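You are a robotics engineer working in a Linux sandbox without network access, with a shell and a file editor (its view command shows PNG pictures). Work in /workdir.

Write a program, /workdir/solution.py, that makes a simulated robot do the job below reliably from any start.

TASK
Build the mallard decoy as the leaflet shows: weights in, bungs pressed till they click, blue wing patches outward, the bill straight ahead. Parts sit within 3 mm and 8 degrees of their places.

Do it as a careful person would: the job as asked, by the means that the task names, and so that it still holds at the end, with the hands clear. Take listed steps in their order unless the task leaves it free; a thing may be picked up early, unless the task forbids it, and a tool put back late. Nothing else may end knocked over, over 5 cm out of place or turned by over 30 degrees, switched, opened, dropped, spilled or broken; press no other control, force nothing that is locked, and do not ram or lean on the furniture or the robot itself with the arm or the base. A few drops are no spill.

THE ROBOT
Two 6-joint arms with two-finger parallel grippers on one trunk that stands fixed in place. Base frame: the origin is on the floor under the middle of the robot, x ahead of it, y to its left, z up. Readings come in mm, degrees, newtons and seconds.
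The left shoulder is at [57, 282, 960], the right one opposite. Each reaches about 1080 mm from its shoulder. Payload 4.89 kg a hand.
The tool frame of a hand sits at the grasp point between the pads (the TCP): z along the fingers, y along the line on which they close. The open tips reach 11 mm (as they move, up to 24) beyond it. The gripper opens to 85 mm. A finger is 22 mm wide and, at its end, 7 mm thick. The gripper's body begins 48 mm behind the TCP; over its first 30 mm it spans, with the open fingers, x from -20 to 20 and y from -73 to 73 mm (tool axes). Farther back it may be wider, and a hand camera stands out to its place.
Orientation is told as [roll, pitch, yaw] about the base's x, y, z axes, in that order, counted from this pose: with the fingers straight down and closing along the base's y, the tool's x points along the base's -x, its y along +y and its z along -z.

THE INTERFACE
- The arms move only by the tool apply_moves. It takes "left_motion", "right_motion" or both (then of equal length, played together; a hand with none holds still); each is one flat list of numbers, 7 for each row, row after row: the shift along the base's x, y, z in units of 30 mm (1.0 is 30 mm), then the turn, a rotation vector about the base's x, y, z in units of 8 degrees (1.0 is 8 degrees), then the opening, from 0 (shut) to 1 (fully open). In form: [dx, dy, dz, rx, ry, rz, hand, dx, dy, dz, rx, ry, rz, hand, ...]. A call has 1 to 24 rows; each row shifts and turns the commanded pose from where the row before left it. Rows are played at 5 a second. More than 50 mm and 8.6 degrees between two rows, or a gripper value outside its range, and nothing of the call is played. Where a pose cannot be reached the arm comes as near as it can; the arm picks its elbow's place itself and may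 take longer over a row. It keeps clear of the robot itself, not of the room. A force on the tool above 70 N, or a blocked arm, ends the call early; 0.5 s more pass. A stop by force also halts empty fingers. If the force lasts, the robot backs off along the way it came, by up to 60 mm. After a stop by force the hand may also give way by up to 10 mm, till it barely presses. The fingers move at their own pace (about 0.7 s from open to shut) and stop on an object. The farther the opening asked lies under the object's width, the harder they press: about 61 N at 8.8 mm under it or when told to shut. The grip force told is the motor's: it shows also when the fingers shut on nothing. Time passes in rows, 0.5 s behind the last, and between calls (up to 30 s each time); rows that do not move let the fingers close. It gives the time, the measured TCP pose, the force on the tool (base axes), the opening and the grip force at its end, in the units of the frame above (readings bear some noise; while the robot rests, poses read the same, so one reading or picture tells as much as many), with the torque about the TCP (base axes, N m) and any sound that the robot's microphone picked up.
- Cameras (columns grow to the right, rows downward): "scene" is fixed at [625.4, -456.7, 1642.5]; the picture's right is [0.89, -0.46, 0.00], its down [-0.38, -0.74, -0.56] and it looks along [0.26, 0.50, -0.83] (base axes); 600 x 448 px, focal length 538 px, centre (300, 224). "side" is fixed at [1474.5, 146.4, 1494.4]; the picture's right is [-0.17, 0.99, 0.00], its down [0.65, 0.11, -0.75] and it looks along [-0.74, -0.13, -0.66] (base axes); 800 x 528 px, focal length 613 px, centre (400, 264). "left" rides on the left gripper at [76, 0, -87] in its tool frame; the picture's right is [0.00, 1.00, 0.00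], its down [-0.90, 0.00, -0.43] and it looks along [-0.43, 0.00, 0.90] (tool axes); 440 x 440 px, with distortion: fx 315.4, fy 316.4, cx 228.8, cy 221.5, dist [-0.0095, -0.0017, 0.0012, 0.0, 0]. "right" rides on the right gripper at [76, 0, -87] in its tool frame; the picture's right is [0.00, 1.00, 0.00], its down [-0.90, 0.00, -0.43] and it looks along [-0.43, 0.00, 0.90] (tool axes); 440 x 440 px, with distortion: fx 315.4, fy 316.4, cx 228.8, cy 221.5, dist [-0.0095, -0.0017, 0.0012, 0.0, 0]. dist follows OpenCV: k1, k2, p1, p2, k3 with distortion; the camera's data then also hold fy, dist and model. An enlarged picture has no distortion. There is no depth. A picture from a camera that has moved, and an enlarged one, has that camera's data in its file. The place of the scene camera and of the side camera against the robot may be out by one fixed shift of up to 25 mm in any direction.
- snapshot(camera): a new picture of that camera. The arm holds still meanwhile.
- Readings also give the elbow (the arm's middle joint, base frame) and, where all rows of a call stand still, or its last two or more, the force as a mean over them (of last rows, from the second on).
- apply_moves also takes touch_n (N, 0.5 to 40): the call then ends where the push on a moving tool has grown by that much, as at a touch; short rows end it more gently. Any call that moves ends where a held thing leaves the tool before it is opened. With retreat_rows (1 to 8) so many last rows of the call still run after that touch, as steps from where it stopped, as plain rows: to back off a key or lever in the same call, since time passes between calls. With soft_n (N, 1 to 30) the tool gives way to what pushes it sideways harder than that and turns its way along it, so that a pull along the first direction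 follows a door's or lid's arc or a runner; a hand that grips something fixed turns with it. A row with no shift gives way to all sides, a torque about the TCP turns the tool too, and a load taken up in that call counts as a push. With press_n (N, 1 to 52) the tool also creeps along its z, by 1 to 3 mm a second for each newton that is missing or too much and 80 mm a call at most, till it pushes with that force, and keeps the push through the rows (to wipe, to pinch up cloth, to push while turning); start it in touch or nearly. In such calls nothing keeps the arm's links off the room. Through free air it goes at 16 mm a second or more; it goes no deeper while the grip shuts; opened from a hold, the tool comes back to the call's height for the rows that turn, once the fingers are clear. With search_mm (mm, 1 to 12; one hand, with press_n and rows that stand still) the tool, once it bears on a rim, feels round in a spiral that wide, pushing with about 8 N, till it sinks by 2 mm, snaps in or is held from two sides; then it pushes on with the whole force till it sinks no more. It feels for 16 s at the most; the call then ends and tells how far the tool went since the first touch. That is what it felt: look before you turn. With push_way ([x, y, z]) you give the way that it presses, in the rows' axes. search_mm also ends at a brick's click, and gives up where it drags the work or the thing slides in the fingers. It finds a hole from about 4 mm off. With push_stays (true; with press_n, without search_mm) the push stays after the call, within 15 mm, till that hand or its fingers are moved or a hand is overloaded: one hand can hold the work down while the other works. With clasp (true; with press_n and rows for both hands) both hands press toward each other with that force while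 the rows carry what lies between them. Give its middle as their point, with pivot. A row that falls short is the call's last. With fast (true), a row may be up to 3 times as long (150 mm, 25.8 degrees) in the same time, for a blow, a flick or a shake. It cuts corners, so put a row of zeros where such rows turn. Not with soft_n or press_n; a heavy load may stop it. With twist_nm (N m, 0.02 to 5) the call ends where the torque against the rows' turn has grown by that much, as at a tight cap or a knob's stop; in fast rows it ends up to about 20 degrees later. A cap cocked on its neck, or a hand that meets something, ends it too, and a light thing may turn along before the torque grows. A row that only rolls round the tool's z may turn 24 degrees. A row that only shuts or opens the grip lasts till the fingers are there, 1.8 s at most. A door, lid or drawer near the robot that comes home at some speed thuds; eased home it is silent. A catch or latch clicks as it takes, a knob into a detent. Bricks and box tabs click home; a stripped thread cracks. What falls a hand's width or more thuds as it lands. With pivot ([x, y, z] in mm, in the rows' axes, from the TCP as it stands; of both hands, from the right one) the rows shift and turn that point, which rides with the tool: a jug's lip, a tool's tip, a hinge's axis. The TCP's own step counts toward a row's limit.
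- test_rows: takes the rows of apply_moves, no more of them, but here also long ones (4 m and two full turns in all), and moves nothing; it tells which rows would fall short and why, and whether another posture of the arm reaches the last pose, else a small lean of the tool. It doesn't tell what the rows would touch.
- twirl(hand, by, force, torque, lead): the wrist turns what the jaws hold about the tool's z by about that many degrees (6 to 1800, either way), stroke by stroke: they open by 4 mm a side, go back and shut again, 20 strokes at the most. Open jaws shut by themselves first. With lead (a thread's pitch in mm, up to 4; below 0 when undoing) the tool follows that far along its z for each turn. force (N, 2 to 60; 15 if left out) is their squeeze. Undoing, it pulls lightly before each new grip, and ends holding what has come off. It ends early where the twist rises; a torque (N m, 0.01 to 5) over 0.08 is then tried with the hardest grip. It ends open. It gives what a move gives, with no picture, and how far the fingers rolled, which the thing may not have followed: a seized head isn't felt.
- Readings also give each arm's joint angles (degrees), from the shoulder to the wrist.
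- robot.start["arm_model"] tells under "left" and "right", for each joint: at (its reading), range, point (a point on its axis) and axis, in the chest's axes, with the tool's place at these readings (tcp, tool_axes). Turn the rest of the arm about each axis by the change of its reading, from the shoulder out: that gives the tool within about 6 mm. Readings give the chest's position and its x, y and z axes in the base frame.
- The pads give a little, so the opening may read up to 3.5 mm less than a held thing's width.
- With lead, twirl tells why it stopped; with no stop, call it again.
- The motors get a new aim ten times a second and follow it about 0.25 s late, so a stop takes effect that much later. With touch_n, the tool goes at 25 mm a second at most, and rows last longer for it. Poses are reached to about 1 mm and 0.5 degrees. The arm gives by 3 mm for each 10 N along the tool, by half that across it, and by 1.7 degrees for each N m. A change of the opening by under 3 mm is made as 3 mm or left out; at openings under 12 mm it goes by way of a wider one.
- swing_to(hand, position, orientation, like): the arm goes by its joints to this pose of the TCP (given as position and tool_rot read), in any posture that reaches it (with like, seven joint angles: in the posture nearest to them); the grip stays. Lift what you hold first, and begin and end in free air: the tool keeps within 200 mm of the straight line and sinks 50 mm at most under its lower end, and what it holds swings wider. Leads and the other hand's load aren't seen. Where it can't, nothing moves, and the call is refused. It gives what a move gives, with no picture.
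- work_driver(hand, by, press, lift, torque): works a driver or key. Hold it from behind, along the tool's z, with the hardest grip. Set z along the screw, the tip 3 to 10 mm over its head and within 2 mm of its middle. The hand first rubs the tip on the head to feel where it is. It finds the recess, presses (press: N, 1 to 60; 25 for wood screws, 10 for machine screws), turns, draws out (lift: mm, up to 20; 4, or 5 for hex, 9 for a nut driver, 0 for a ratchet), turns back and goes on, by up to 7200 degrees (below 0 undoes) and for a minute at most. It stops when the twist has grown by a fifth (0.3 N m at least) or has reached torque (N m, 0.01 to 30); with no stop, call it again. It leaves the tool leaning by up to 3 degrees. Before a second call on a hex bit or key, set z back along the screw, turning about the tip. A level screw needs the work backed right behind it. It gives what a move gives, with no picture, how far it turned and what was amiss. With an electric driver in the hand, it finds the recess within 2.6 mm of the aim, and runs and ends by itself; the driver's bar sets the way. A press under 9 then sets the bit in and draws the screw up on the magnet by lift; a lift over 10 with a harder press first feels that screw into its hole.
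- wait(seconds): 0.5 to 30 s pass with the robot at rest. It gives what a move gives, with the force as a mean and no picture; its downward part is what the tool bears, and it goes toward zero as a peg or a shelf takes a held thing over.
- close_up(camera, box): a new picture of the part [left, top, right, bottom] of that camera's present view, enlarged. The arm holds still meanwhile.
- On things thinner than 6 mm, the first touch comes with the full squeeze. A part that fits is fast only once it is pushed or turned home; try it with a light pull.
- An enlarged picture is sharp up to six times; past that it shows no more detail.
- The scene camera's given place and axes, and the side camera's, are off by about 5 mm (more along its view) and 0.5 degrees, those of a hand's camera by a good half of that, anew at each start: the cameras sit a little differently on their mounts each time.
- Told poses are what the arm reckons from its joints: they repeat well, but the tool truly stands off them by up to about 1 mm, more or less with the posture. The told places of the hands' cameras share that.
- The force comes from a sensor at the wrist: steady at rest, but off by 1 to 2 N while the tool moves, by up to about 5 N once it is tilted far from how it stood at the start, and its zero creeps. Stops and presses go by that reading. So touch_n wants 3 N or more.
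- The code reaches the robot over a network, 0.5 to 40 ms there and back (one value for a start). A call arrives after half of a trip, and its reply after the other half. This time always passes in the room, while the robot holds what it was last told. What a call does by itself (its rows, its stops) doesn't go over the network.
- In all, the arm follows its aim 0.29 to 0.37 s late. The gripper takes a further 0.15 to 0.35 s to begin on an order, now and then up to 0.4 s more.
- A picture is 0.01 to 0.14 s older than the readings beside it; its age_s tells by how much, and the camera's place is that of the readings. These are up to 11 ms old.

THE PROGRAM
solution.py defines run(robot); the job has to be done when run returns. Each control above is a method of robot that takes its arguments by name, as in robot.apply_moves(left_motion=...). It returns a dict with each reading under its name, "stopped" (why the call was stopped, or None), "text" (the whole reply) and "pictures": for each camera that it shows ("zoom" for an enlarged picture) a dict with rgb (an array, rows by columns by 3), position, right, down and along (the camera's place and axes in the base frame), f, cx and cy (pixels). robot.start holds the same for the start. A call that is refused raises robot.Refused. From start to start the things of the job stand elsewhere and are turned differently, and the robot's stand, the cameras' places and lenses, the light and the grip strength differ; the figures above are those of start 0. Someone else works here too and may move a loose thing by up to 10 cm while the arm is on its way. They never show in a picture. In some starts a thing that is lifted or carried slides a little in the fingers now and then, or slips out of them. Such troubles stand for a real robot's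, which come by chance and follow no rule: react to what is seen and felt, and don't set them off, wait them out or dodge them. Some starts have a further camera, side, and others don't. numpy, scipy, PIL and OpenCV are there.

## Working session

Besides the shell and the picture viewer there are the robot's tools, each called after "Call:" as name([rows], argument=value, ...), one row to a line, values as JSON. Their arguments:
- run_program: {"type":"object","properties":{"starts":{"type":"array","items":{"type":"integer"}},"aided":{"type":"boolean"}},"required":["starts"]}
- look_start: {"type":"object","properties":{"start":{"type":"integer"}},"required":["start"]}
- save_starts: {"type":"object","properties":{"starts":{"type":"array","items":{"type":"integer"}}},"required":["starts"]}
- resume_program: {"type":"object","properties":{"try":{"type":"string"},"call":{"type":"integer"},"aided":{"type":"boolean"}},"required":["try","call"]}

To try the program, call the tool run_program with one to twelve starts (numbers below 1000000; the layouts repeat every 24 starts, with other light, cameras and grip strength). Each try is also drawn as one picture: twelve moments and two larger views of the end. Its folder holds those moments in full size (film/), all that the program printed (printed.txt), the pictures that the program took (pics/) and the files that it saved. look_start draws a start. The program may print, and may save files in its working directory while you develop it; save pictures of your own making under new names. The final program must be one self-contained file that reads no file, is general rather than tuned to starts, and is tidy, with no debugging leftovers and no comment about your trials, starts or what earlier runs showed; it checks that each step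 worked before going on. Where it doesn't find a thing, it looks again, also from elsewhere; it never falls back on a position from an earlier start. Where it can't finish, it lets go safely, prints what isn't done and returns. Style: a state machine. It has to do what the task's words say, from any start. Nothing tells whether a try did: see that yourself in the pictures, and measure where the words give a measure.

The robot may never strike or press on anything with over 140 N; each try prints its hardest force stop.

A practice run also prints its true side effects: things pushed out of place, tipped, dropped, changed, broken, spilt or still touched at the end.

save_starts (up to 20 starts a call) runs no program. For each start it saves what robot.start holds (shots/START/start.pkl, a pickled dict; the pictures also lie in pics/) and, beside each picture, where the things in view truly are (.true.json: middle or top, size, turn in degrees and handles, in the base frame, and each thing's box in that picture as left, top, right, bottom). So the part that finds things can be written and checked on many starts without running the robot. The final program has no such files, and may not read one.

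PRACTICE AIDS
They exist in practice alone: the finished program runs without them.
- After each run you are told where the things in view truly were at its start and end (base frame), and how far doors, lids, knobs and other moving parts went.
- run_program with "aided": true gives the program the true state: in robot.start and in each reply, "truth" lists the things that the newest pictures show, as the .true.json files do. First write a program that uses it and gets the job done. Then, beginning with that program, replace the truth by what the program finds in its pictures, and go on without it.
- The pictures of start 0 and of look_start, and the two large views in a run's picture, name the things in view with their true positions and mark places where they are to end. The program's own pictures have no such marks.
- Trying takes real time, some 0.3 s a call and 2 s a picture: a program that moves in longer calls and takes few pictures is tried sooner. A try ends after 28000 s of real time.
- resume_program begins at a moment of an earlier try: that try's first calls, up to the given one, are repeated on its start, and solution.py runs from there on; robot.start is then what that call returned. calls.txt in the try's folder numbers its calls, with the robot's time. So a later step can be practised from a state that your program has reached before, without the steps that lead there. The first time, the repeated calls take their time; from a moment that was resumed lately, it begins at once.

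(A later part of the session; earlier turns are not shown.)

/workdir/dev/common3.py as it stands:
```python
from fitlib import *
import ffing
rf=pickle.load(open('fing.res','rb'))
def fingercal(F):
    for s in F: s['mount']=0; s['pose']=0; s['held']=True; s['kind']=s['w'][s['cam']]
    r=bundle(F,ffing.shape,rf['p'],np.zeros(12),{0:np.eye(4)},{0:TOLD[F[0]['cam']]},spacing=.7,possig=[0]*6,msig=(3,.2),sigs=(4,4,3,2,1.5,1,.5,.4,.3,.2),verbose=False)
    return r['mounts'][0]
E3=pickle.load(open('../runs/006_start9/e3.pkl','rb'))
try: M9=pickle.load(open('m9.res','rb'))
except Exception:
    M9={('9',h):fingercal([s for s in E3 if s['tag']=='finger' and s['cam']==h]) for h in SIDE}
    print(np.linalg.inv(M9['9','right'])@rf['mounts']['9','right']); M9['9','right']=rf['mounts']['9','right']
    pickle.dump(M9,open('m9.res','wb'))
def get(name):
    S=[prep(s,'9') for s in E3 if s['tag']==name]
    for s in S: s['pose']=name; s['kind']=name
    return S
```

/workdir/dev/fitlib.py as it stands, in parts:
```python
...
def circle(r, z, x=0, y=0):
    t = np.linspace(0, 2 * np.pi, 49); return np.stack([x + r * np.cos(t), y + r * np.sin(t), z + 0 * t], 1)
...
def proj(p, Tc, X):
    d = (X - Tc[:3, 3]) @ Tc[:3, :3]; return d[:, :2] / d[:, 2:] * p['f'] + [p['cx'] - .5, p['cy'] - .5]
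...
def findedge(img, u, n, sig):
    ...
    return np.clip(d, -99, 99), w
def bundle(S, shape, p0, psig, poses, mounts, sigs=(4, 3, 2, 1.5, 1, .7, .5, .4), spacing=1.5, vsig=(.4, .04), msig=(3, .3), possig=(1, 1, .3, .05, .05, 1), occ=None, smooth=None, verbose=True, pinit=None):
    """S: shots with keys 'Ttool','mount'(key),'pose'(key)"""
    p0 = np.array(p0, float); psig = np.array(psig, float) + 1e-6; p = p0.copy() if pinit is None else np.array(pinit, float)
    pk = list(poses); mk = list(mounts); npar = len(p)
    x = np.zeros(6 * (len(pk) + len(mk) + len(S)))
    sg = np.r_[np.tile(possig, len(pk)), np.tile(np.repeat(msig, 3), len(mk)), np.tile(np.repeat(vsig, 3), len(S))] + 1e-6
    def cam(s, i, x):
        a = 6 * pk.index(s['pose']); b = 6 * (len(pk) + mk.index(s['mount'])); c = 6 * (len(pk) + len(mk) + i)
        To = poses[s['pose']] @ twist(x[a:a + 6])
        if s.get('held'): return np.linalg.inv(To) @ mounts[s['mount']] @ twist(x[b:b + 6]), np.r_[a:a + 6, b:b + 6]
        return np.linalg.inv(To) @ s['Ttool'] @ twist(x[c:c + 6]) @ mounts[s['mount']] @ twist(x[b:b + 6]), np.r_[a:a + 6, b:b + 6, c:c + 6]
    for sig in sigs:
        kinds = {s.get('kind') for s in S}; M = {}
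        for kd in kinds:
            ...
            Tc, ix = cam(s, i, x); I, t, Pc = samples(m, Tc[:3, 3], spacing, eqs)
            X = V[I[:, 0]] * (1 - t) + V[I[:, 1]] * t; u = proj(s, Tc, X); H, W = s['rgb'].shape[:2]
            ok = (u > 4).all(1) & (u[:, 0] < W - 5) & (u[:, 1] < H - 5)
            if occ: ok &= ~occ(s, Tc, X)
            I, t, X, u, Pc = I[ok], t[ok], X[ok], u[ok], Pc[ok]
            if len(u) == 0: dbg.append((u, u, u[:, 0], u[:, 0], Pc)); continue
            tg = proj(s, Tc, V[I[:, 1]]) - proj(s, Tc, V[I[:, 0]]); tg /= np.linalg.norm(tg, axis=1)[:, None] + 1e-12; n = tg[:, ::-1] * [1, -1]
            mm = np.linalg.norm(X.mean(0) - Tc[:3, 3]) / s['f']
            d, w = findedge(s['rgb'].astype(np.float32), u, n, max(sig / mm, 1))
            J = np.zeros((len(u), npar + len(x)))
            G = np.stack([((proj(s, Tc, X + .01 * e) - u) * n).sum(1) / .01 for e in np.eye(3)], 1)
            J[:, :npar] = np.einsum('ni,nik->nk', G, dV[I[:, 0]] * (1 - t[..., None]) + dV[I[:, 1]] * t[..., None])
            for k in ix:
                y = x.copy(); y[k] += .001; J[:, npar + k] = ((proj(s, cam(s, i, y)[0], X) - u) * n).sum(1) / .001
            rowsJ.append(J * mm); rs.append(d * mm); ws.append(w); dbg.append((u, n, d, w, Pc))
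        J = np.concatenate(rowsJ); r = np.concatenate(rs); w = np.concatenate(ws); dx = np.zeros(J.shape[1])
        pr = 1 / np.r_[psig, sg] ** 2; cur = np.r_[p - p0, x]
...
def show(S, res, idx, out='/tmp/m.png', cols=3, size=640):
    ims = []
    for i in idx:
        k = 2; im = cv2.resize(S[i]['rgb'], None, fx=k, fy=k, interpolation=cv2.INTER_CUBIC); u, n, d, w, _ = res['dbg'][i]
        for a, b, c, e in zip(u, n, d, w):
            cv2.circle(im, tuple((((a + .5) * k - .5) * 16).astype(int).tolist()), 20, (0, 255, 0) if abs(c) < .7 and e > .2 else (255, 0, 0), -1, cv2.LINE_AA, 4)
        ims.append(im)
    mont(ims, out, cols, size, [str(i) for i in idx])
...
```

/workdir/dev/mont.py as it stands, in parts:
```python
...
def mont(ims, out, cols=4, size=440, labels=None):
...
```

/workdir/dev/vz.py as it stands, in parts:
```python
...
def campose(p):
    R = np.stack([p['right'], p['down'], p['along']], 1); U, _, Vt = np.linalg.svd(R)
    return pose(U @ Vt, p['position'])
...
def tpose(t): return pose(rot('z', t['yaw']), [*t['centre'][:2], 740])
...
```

View /tmp/m.png

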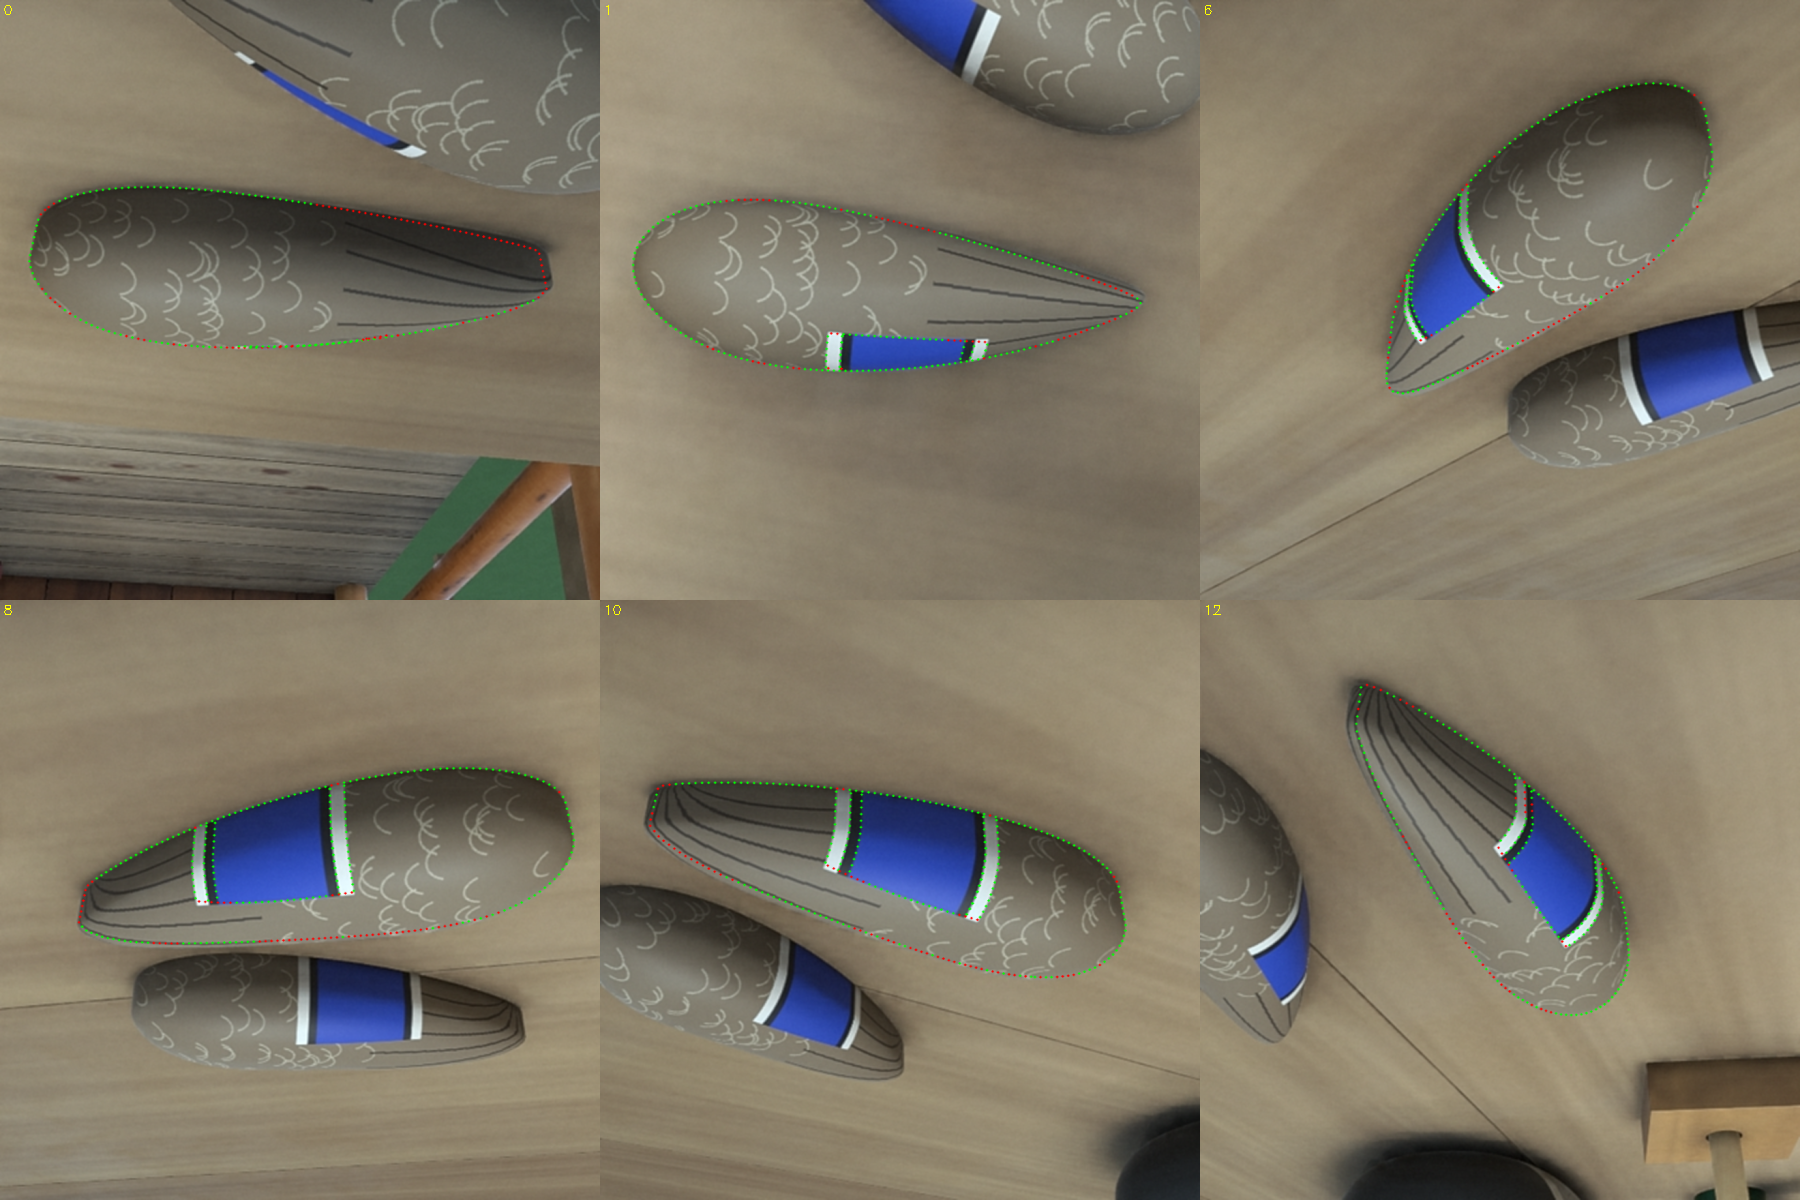

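```bash
cd /workdir/dev; cat > /tmp/a.py <<'E'
import sys; sys.path.insert(0,'/workdir/dev')
from common3 import *
E2=pickle.load(open('../runs/005_start9/e2.pkl','rb'))
U=[s for s in E2 if 'wing' in s['tag'] and 'under' in s['tag']]
mont([U[4]['rgb'][180:420,330:570],U[10]['rgb'][130:370,300:540],U[5]['rgb'][60:520,260:720],U[11]['rgb'][30:490,250:710],U[6]['rgb'][0:440,230:670],U[9]['rgb'][30:490,250:710]],'/tmp/m.png',3,620)
E
python3 /tmp/a.py
```

```text
(no output)
```

View /tmp/m.png

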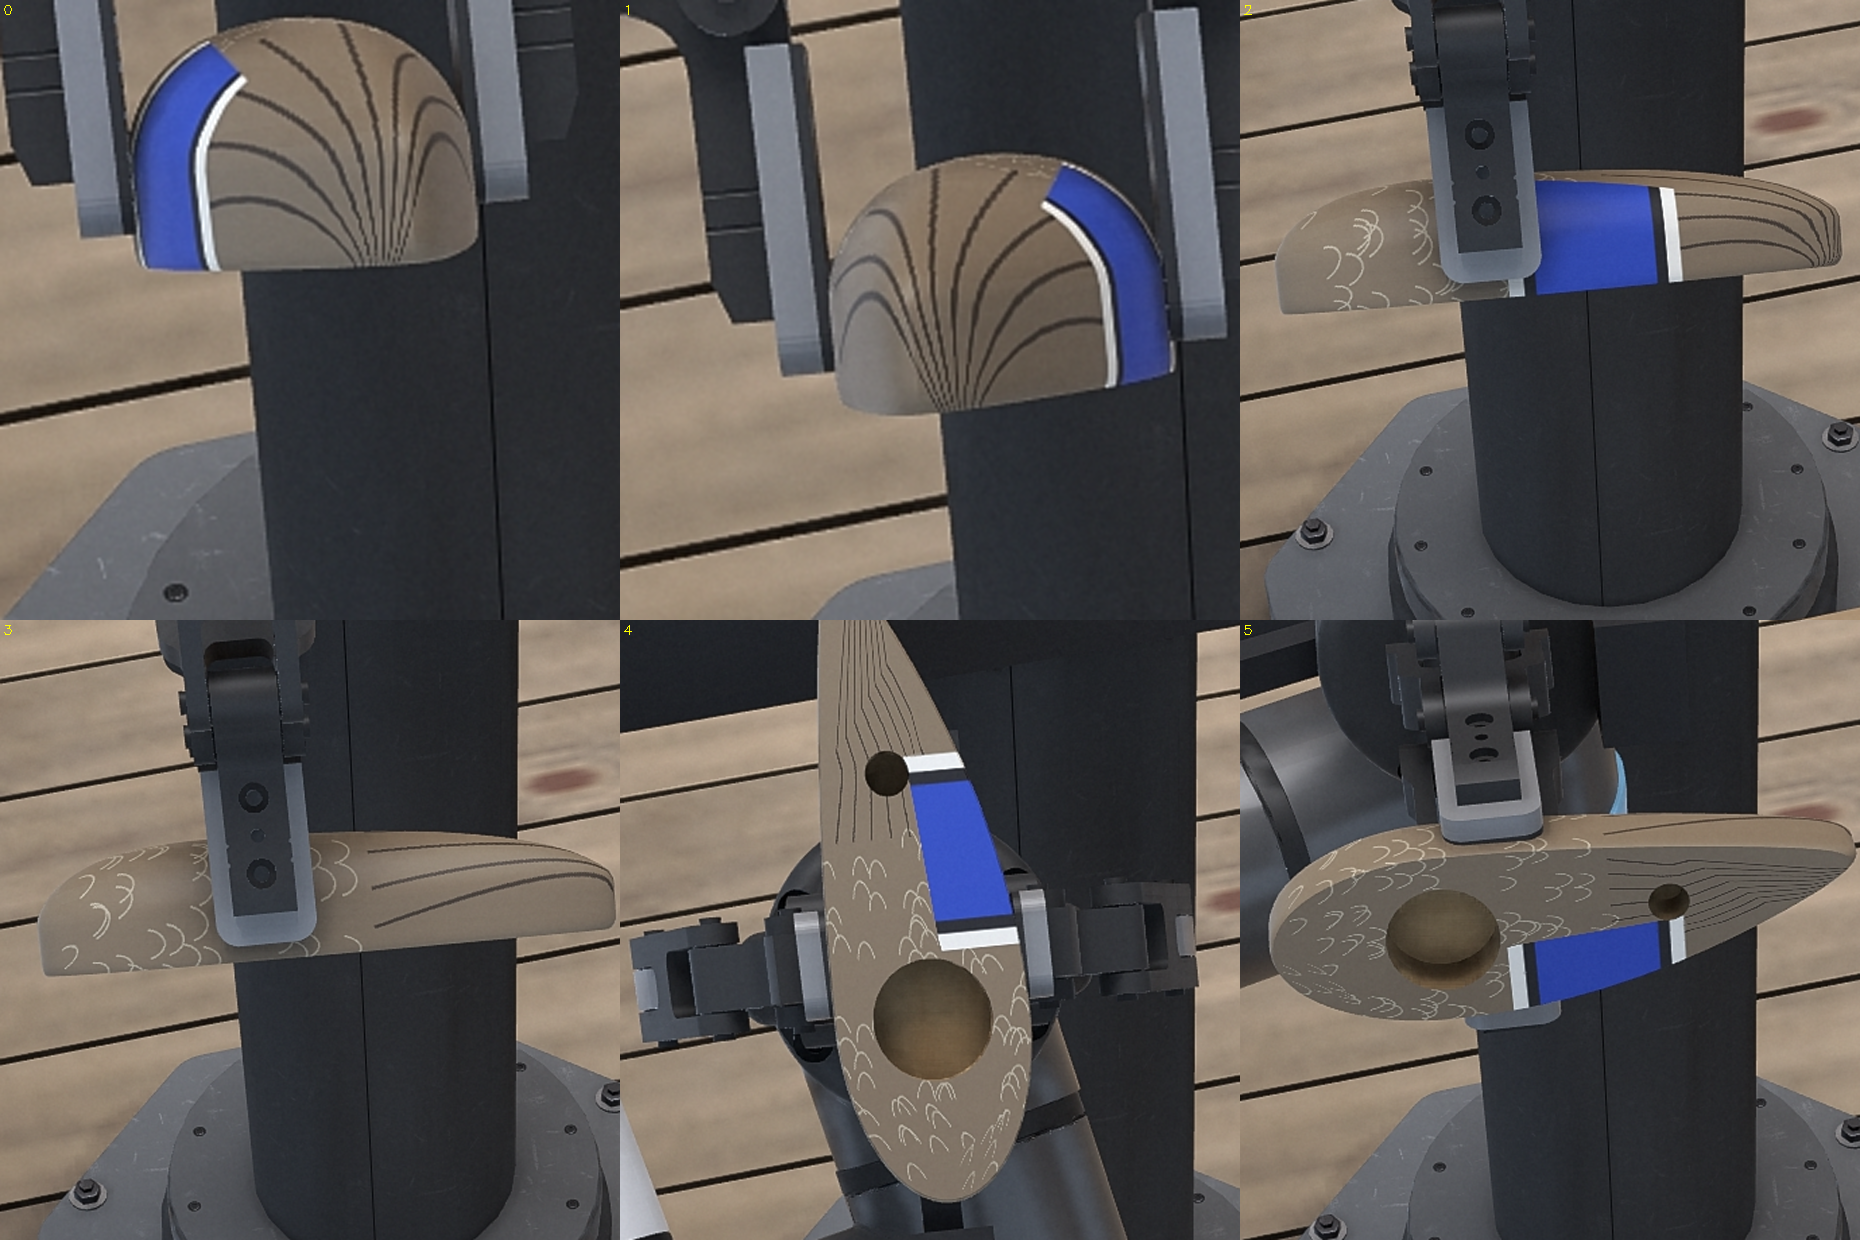

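```bash
cd /workdir/dev; python3 - <<'E'
import re
s=open('fitlib.py').read()
s=s.replace("sg = np.r_[np.tile(possig, len(pk)), np.tile(np.repeat(msig, 3), len(mk)), np.tile(np.repeat(vsig, 3), len(S))] + 1e-6",
"sg = np.r_[np.concatenate([possig.get(k, possig[None]) if isinstance(possig, dict) else possig for k in pk]), np.concatenate([np.repeat(msig.get(k, msig[None]) if isinstance(msig, dict) else msig, 3) for k in mk]), np.concatenate([np.repeat(s.get('vsig', vsig), 3) for s in S])] + 1e-6")
s=s.replace("d, w = findedge(s['rgb'].astype(np.float32), u, n, max(sig / mm, 1))",
"im = cv2.medianBlur(s['rgb'], int(2.2 / mm) | 1) if sig >= median else s['rgb']\n            d, w = findedge(im.astype(np.float32), u, n, max(sig / mm, 1))")
s=s.replace("verbose=True, pinit=None)","verbose=True, pinit=None, median=99)")
open('fitlib.py','w').write(s)
E
cat >> common3.py <<'E'
E2=pickle.load(open('../runs/005_start9/e2.pkl','rb'))
def under(name,shift=(0,0,0)):
    """side-camera views of a held part; returns shots, in-hand pose, side camera pose"""
    held=[s for s in E2 if s['tag']==name+' held'][0]; h=held['cam']
    t=[t for t in held['truth'] if t['name']==name]
    pre=[s for s in E2 if s['tag']==name+' pre'][0]; t=t or [t for t in pre['truth'] if t['name']==name]
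    To=np.linalg.inv(held['tcp'][h])@tpose(t[0])
    U=[s for s in E2 if s['tag']==name+' under']
    for s in U: s['Ttool']=np.linalg.inv(s['tcp'][h]); s['mount']='side'; s['pose']=name+' hand'; s['kind']=name; s['vsig']=(.7,.02)
    Tc=campose(U[0]); Tc[:3,3]+=shift
    return U,To,Tc
E
cat > /tmp/a.py <<'E'
import sys; sys.path.insert(0,'/workdir/dev')
from fwing import *
r0=pickle.load(open('wing.res','rb'))
U,To,Tc=under('left wing')
print([ (u['position'],u['right']) for u in U[:2]], [ (u['f'],u['cx'],u['cy']) for u in U])
r=bundle(U,shape,r0['p'],np.zeros(43),{'left wing hand':To},{'side':Tc},sigs=(.1,),msig=(0,0),possig=[0]*6)
show(U,r,range(6),size=620)
E
python3 /tmp/a.py
```

```text
[(array([1323.7, -275.6, 1628.4]), array([0.26, 0.97, 0.  ])), (array([1323.7, -275.6, 1628.4]), array([0.26, 0.97, 0.  ]))] [(2285.0, 611.2, 778.8), (2285.0, 606.8, 756.8), (2285.0, 606.8, 734.8), (2285.0, 606.8, 756.8), (2285.0, 606.8, 730.4), (2285.0, 606.8, 730.4)]
sig 0.1 n 1282 med 0.316 inl 0.14
```

View /tmp/m.png

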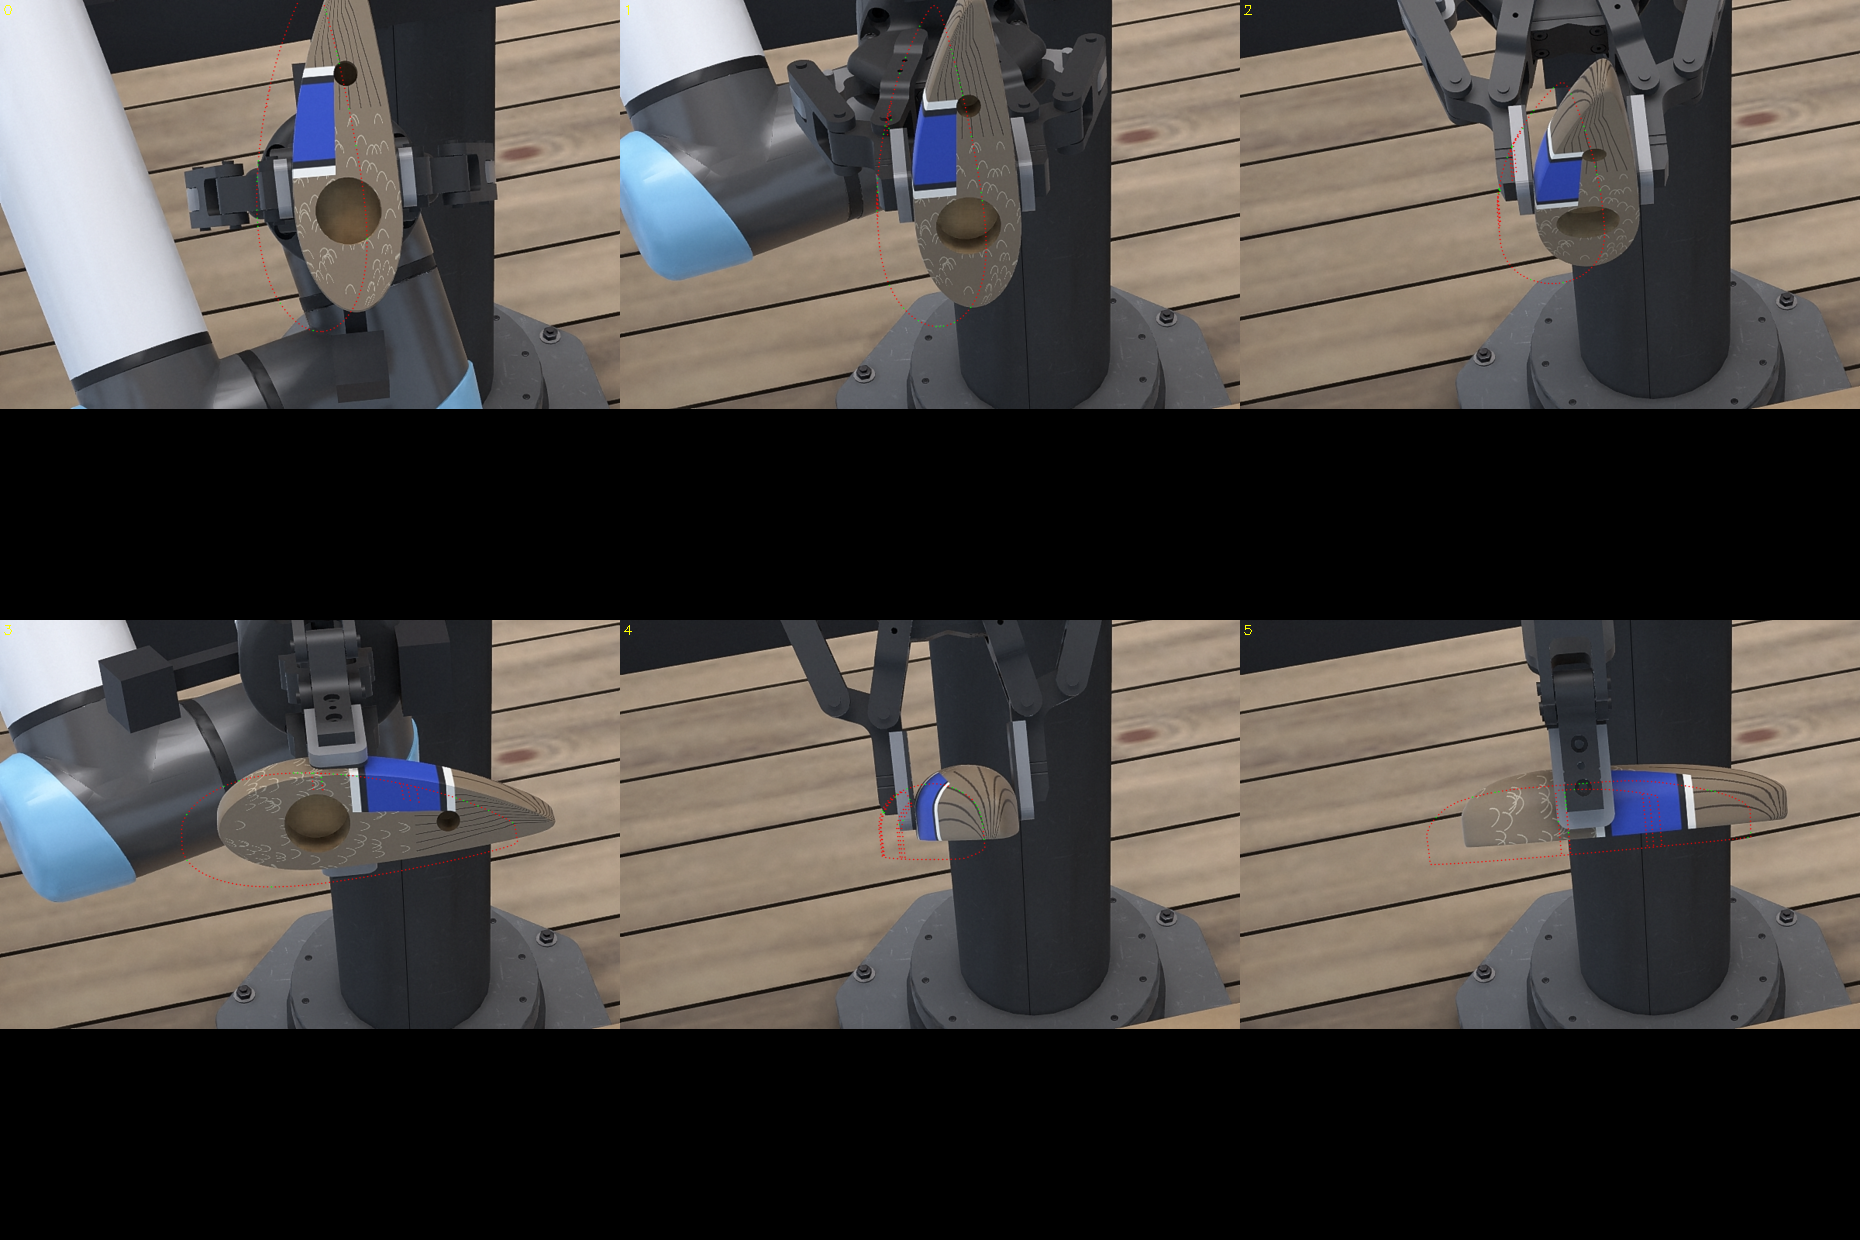

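```bash
cd /workdir/dev; sed -i 's/Tc=campose(U\[0\]); Tc\[:3,3\]+=shift/Tc=campose(U[0])@pose(p=(-14,7,0))/' common3.py
cat > fwing.py <<'E'
from common3 import *
S=get('left wing')+get('right wing')
poses={s['pose']:tpose(s['true']) for s in S}
mounts={('9','right'):M9['9','right']}
for n in ('left wing','right wing'):
    U,poses[n+' hand'],mounts['side']=under(n); S+=U
names='x0 L c0 c1 c2 c3 w0 w1 w2 w3 w4 zw top a0 a1 a2 rx b0 b1 b2 ry py ps sx0 sy0 rr hr hd'.split()
p0=[0,65,-.5,3.5,-4.5,1,19,8,0,0,0, 9,27, -27,-23.5,-21,27, 6.5,9,12.4,0, 8.7,.09,.99,.98,12.5,4.6,0]
sg=[.01,.3,1,3,3,3,2,3,3,3,3,3,.5, 2,2,2,2,2,2,2,2,3,.1,.01,.02,1,1,.3]
K=len(p0)
FR=np.array([.3,.6,.82,.95,1])
p0+=[.98,.88,.70,.48,.25]+[.97,.84,.61,.34,.12]+[0,2,4,6,9]+[0]*5; sg+=[.03,.05,.1,.1,.1]*2+[2,3,4,5,5]+[1]*5
N=64
def rings(p):
    d=dict(zip(names,p)); t=np.arange(N)*2*np.pi/N; c,s=np.cos(t),np.sin(t)
    x=d['x0']+d['L']*c; y=d['c0']+d['c1']*c+d['c2']*c*c+d['c3']*c**3+s*(d['w0']+d['w1']*c+d['w2']*c*c+d['w3']*c**3+d['w4']*c**4)
    q=np.array(p[K:K+20]).reshape(4,5)
    rows=np.r_[[(d['zw'],1,1,0,0)],np.c_[d['zw']+FR*(d['top']-d['zw']),q.T]]
    rows=CubicSpline(np.arange(6),rows)(np.arange(11)/2)
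    rows=np.r_[[(0,d['sx0'],d['sy0'],0,0)],rows]
    return np.stack([x*rows[:,1:2]+rows[:,3:4],y*rows[:,2:3]+rows[:,4:5],0*x+rows[:,:1]],-1)
def section(V,x):
    h=V[:,:N//2+1][:,::-1]
    return np.array([(x,np.interp(x,r[:,0],r[:,1]),r[0,2]) for r in h])
def shape(p,kind):
    d=dict(zip(names,p)); V=rings(p); cur=[]
    def upto(x):
        c=section(V,x); y=d['py']+d['ps']*x; yy=np.minimum.accumulate(c[1:,1])-1e-4*np.arange(len(c)-1)
        k=1+np.interp(-y,-yy,np.arange(len(c)-1)); u=np.r_[0,np.linspace(1,k,9)]
        return np.stack([np.interp(u,np.arange(len(c)),c[:,i]) for i in range(3)],1)
    for k in 'a0 a1 a2 b0 b1 b2'.split(): cur.append(upto(d[k]))
    cur.append(np.array([upto(x)[-1] for x in np.linspace(d['a0'],d['b2'],7)]))
    cur+=[circle(d['rr'],0,d['rx'],d['ry']),circle(d['hr'],0,d['rx']-50,d['ry']-4+d['hd'])]
    m=[1,1 if 'left' in kind else -1,1]
    return dict(solids=[V*m],curves=[c*m for c in cur],skip=3,eps=.6)
def occ(s,Tc,X):
    return np.zeros(len(X),bool)
if __name__=='__main__':
    r=bundle(S,shape,p0,sg,poses,mounts,spacing=1.5,possig={None:(1,1,.7,.03,.03,1),'left wing hand':(2,2,2,2,2,2),'right wing hand':(2,2,2,2,2,2)},msig={None:(.1,.03),'side':(10,.5)},vsig=(.2,.04),sigs=(3,3,2,2,1.5,1,1,.7,.5,.4,.3,.3),median=.7)
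    print({k:(round(float(v),2),round(float(e),2)) for k,v,e in zip(names,r['p'],r['psd'])}); print(r['p'][K:].reshape(4,5))
    print(r['dpose']); print(r['dmount']); print(r['dview'].std(0))
    pickle.dump(r,open('wing.res','wb')); show(S,r,[0,1,8,10,12,34,37,38,45],size=600)
E
time python3 fwing.py
```

```text
sig 3 n 11457 med 0.137 inl 0.58
sig 3 n 11392 med 0.116 inl 0.63
sig 2 n 11409 med 0.101 inl 0.66
sig 2 n 11403 med 0.100 inl 0.67
sig 1.5 n 11399 med 0.093 inl 0.68
sig 1 n 11398 med 0.087 inl 0.69
sig 1 n 11378 med 0.086 inl 0.69
sig 0.7 n 11379 med 0.082 inl 0.69
sig 0.5 n 11395 med 0.073 inl 0.79
sig 0.4 n 11383 med 0.069 inl 0.79
sig 0.3 n 11387 med 0.068 inl 0.80
sig 0.3 n 11382 med 0.068 inl 0.80
{'x0': (-0.0, 0.01), 'L': (64.99, 0.08), 'c0': (-0.63, 0.45), 'c1': (4.07, 0.18), 'c2': (-4.32, 0.03), 'c3': (1.0, 0.05), 'w0': (18.96, 0.03), 'w1': (8.16, 0.04), 'w2': (1.51, 0.12), 'w3': (0.85, 0.1), 'w4': (-2.29, 0.2), 'zw': (8.84, 0.16), 'top': (26.75, 0.1), 'a0': (-26.19, 0.07), 'a1': (-22.92, 0.07), 'a2': (-22.92, 0.07), 'rx': (26.92, 0.06), 'b0': (9.57, 0.08), 'b1': (9.57, 0.08), 'b2': (13.06, 0.08), 'ry': (0.36, 0.45), 'py': (8.63, 0.45), 'ps': (0.09, 0.0), 'sx0': (0.99, 0.0), 'sy0': (0.98, 0.0), 'rr': (12.48, 0.02), 'hr': (4.47, 0.03), 'hd': (-0.09, 0.15)}
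[[ 0.97  0.84  0.65  0.42  0.23]
 [ 0.97  0.84  0.63  0.41  0.1 ]
 [ 0.57  4.15  9.24 14.21 13.23]
 [ 0.03  0.1   0.09  0.    0.29]]
[[-0.89  0.52  0.05  0.    0.02 -0.1 ]
 [ 1.91  0.18  0.11  0.   -0.03  0.24]
 [-1.12 -0.57 -0.11 -0.15  0.11 -0.21]
 [ 0.75  0.65  0.15 -0.16  0.14 -0.58]]
[[-0.05  0.05 -0.02 -0.01 -0.02  0.01]
 [ 1.26 -0.15 -0.26 -0.03 -0.05  0.18]]
[0.1  0.07 0.05 0.01 0.01 0.  ]
real	0m19.089s
user	0m23.054s
sys	0m0.574s
```

View /tmp/m.png

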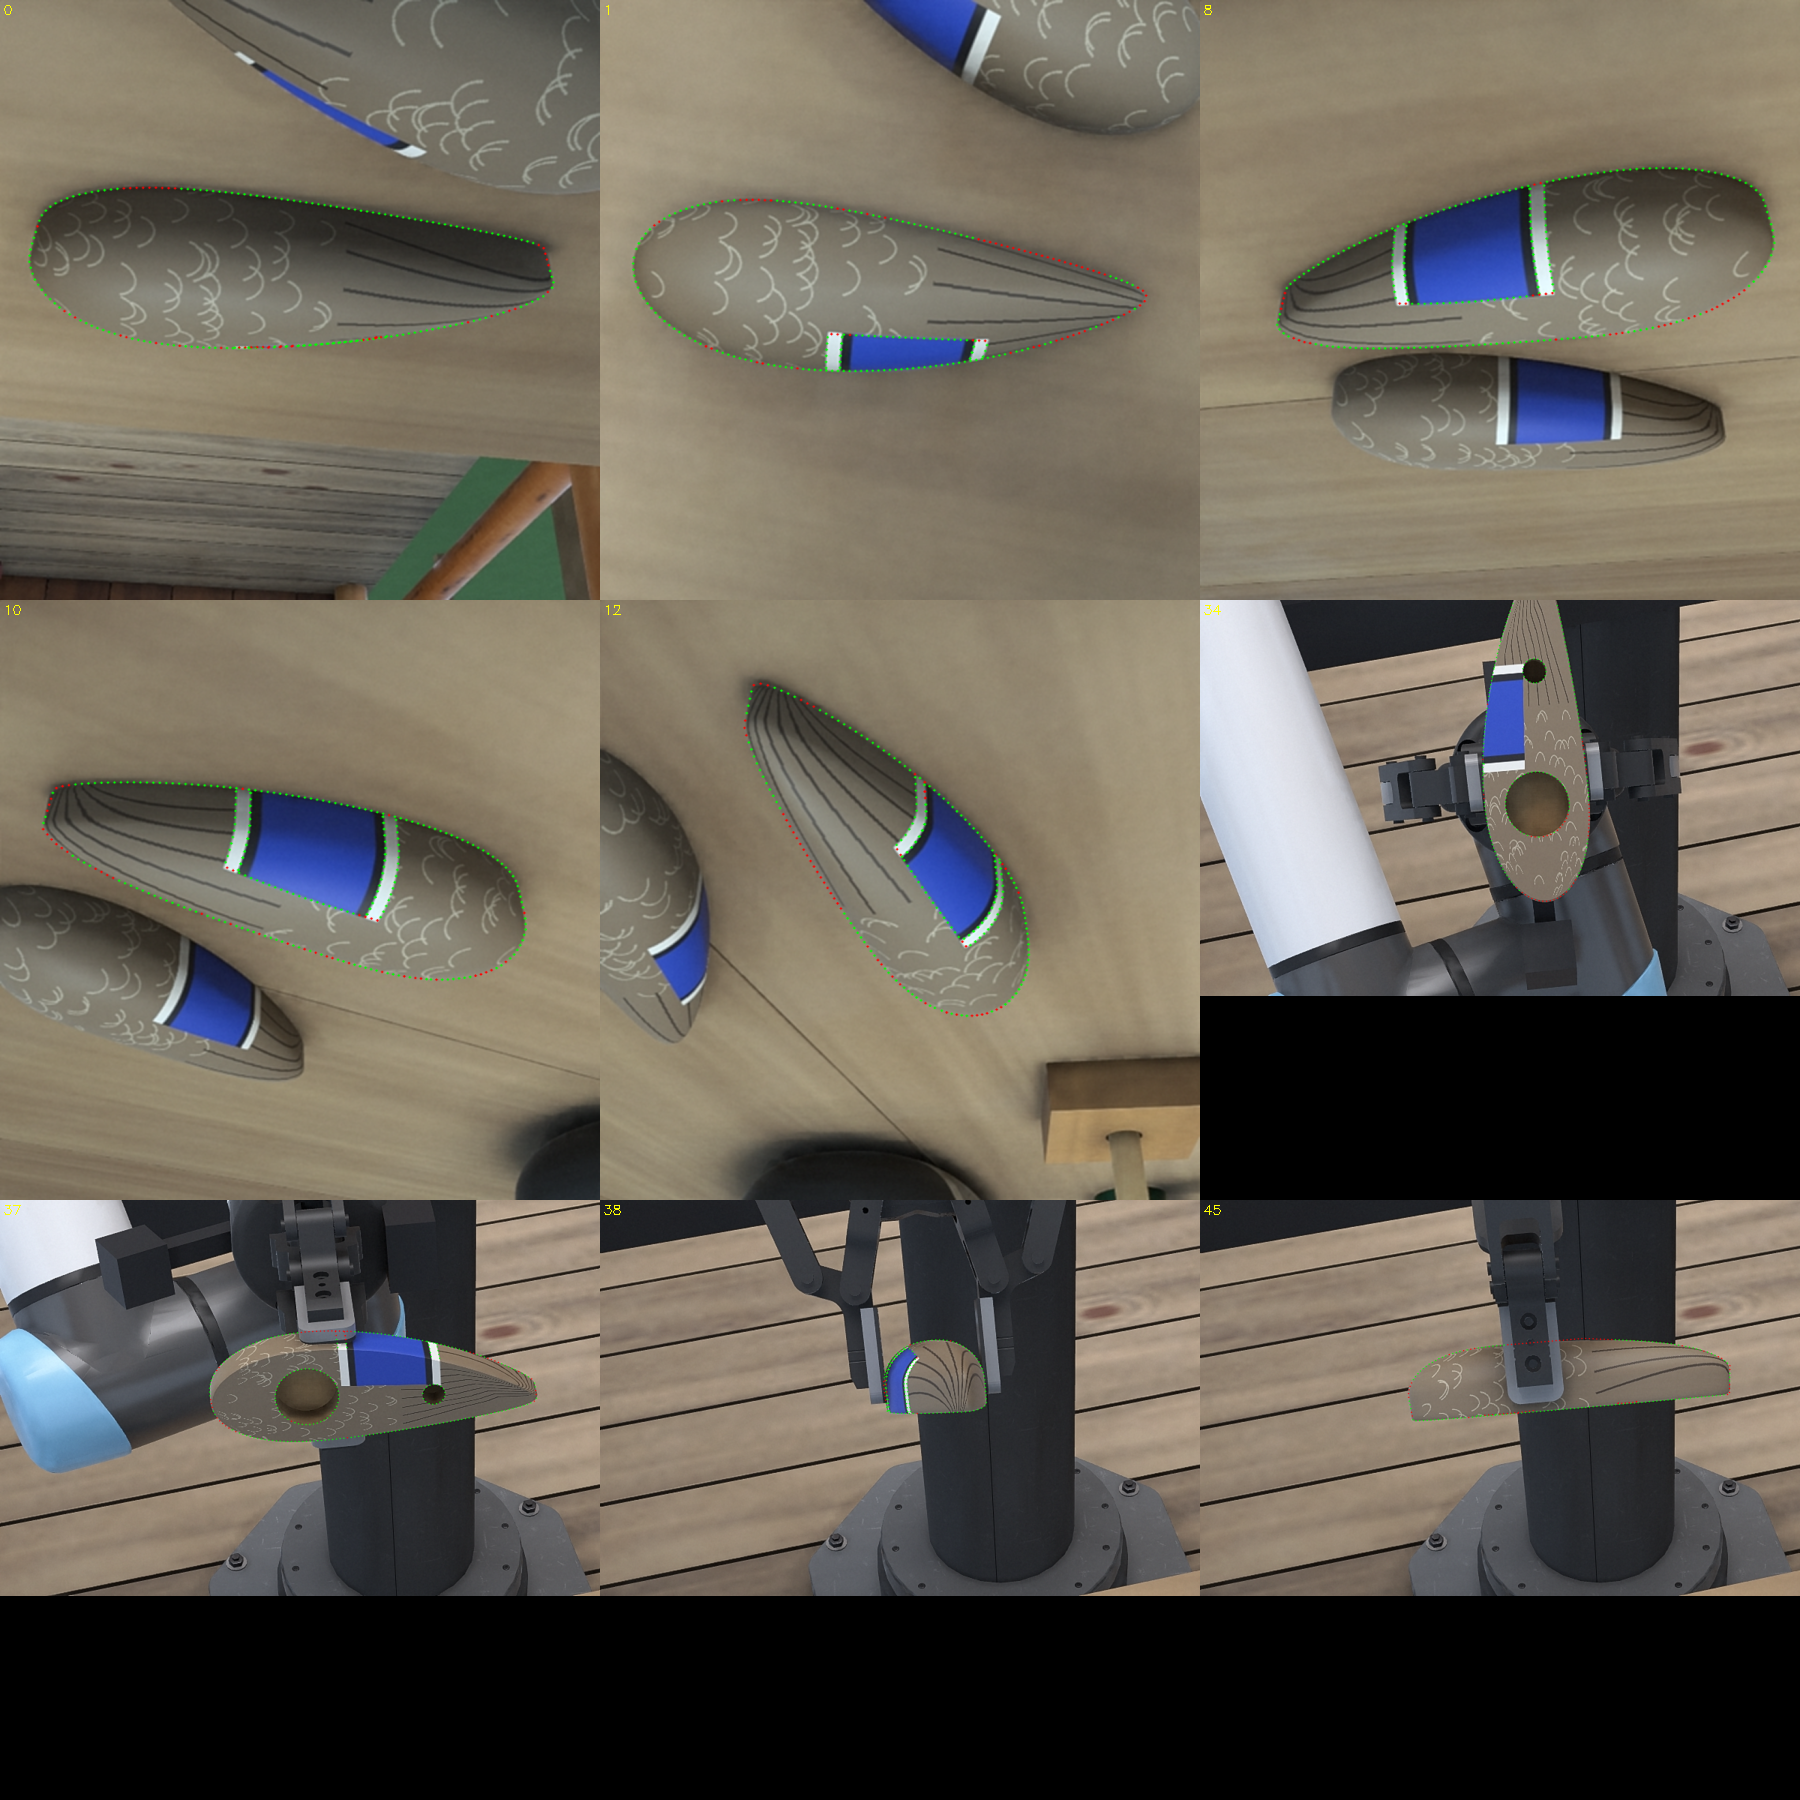

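```bash
cd /workdir/dev; cat > /tmp/a.py <<'E'
import sys; sys.path.insert(0,'/workdir/dev')
from common3 import *
def crop(s,P,k):
    u=proj(s,np.linalg.inv(P)@s['Ttool']@Tc,np.array([[0,0,20.]]))[0].astype(int); 
    return s['rgb'][max(0,u[1]-k):u[1]+k,max(0,u[0]-k):u[0]+k]
for n,o,k in (('decoy tail','/tmp/m.png',150),('decoy head','/tmp/m2.png',200)):
    S=get(n); U,To,Tc=under(n)
    mont([S[i]['rgb'] for i in (0,1,4,6,8,12)]+[crop(s,To,k) for s in U],o,4,440)
    print(S[0]['true'])
E
python3 /tmp/a.py
```

```text
{'name': 'decoy tail', 'centre': [741.0, 241.0, 756.0], 'size': [71.0, 50.0, 31.0], 'yaw': 168.0, 'tilt': 0, 'foot_top_z': [740.0, 771.0]}
{'name': 'decoy head', 'centre': [683.0, -73.0, 772.0], 'size': [106.0, 45.0, 64.0], 'yaw': -165.0, 'tilt': 0, 'foot_top_z': [740.0, 804.0]}
```

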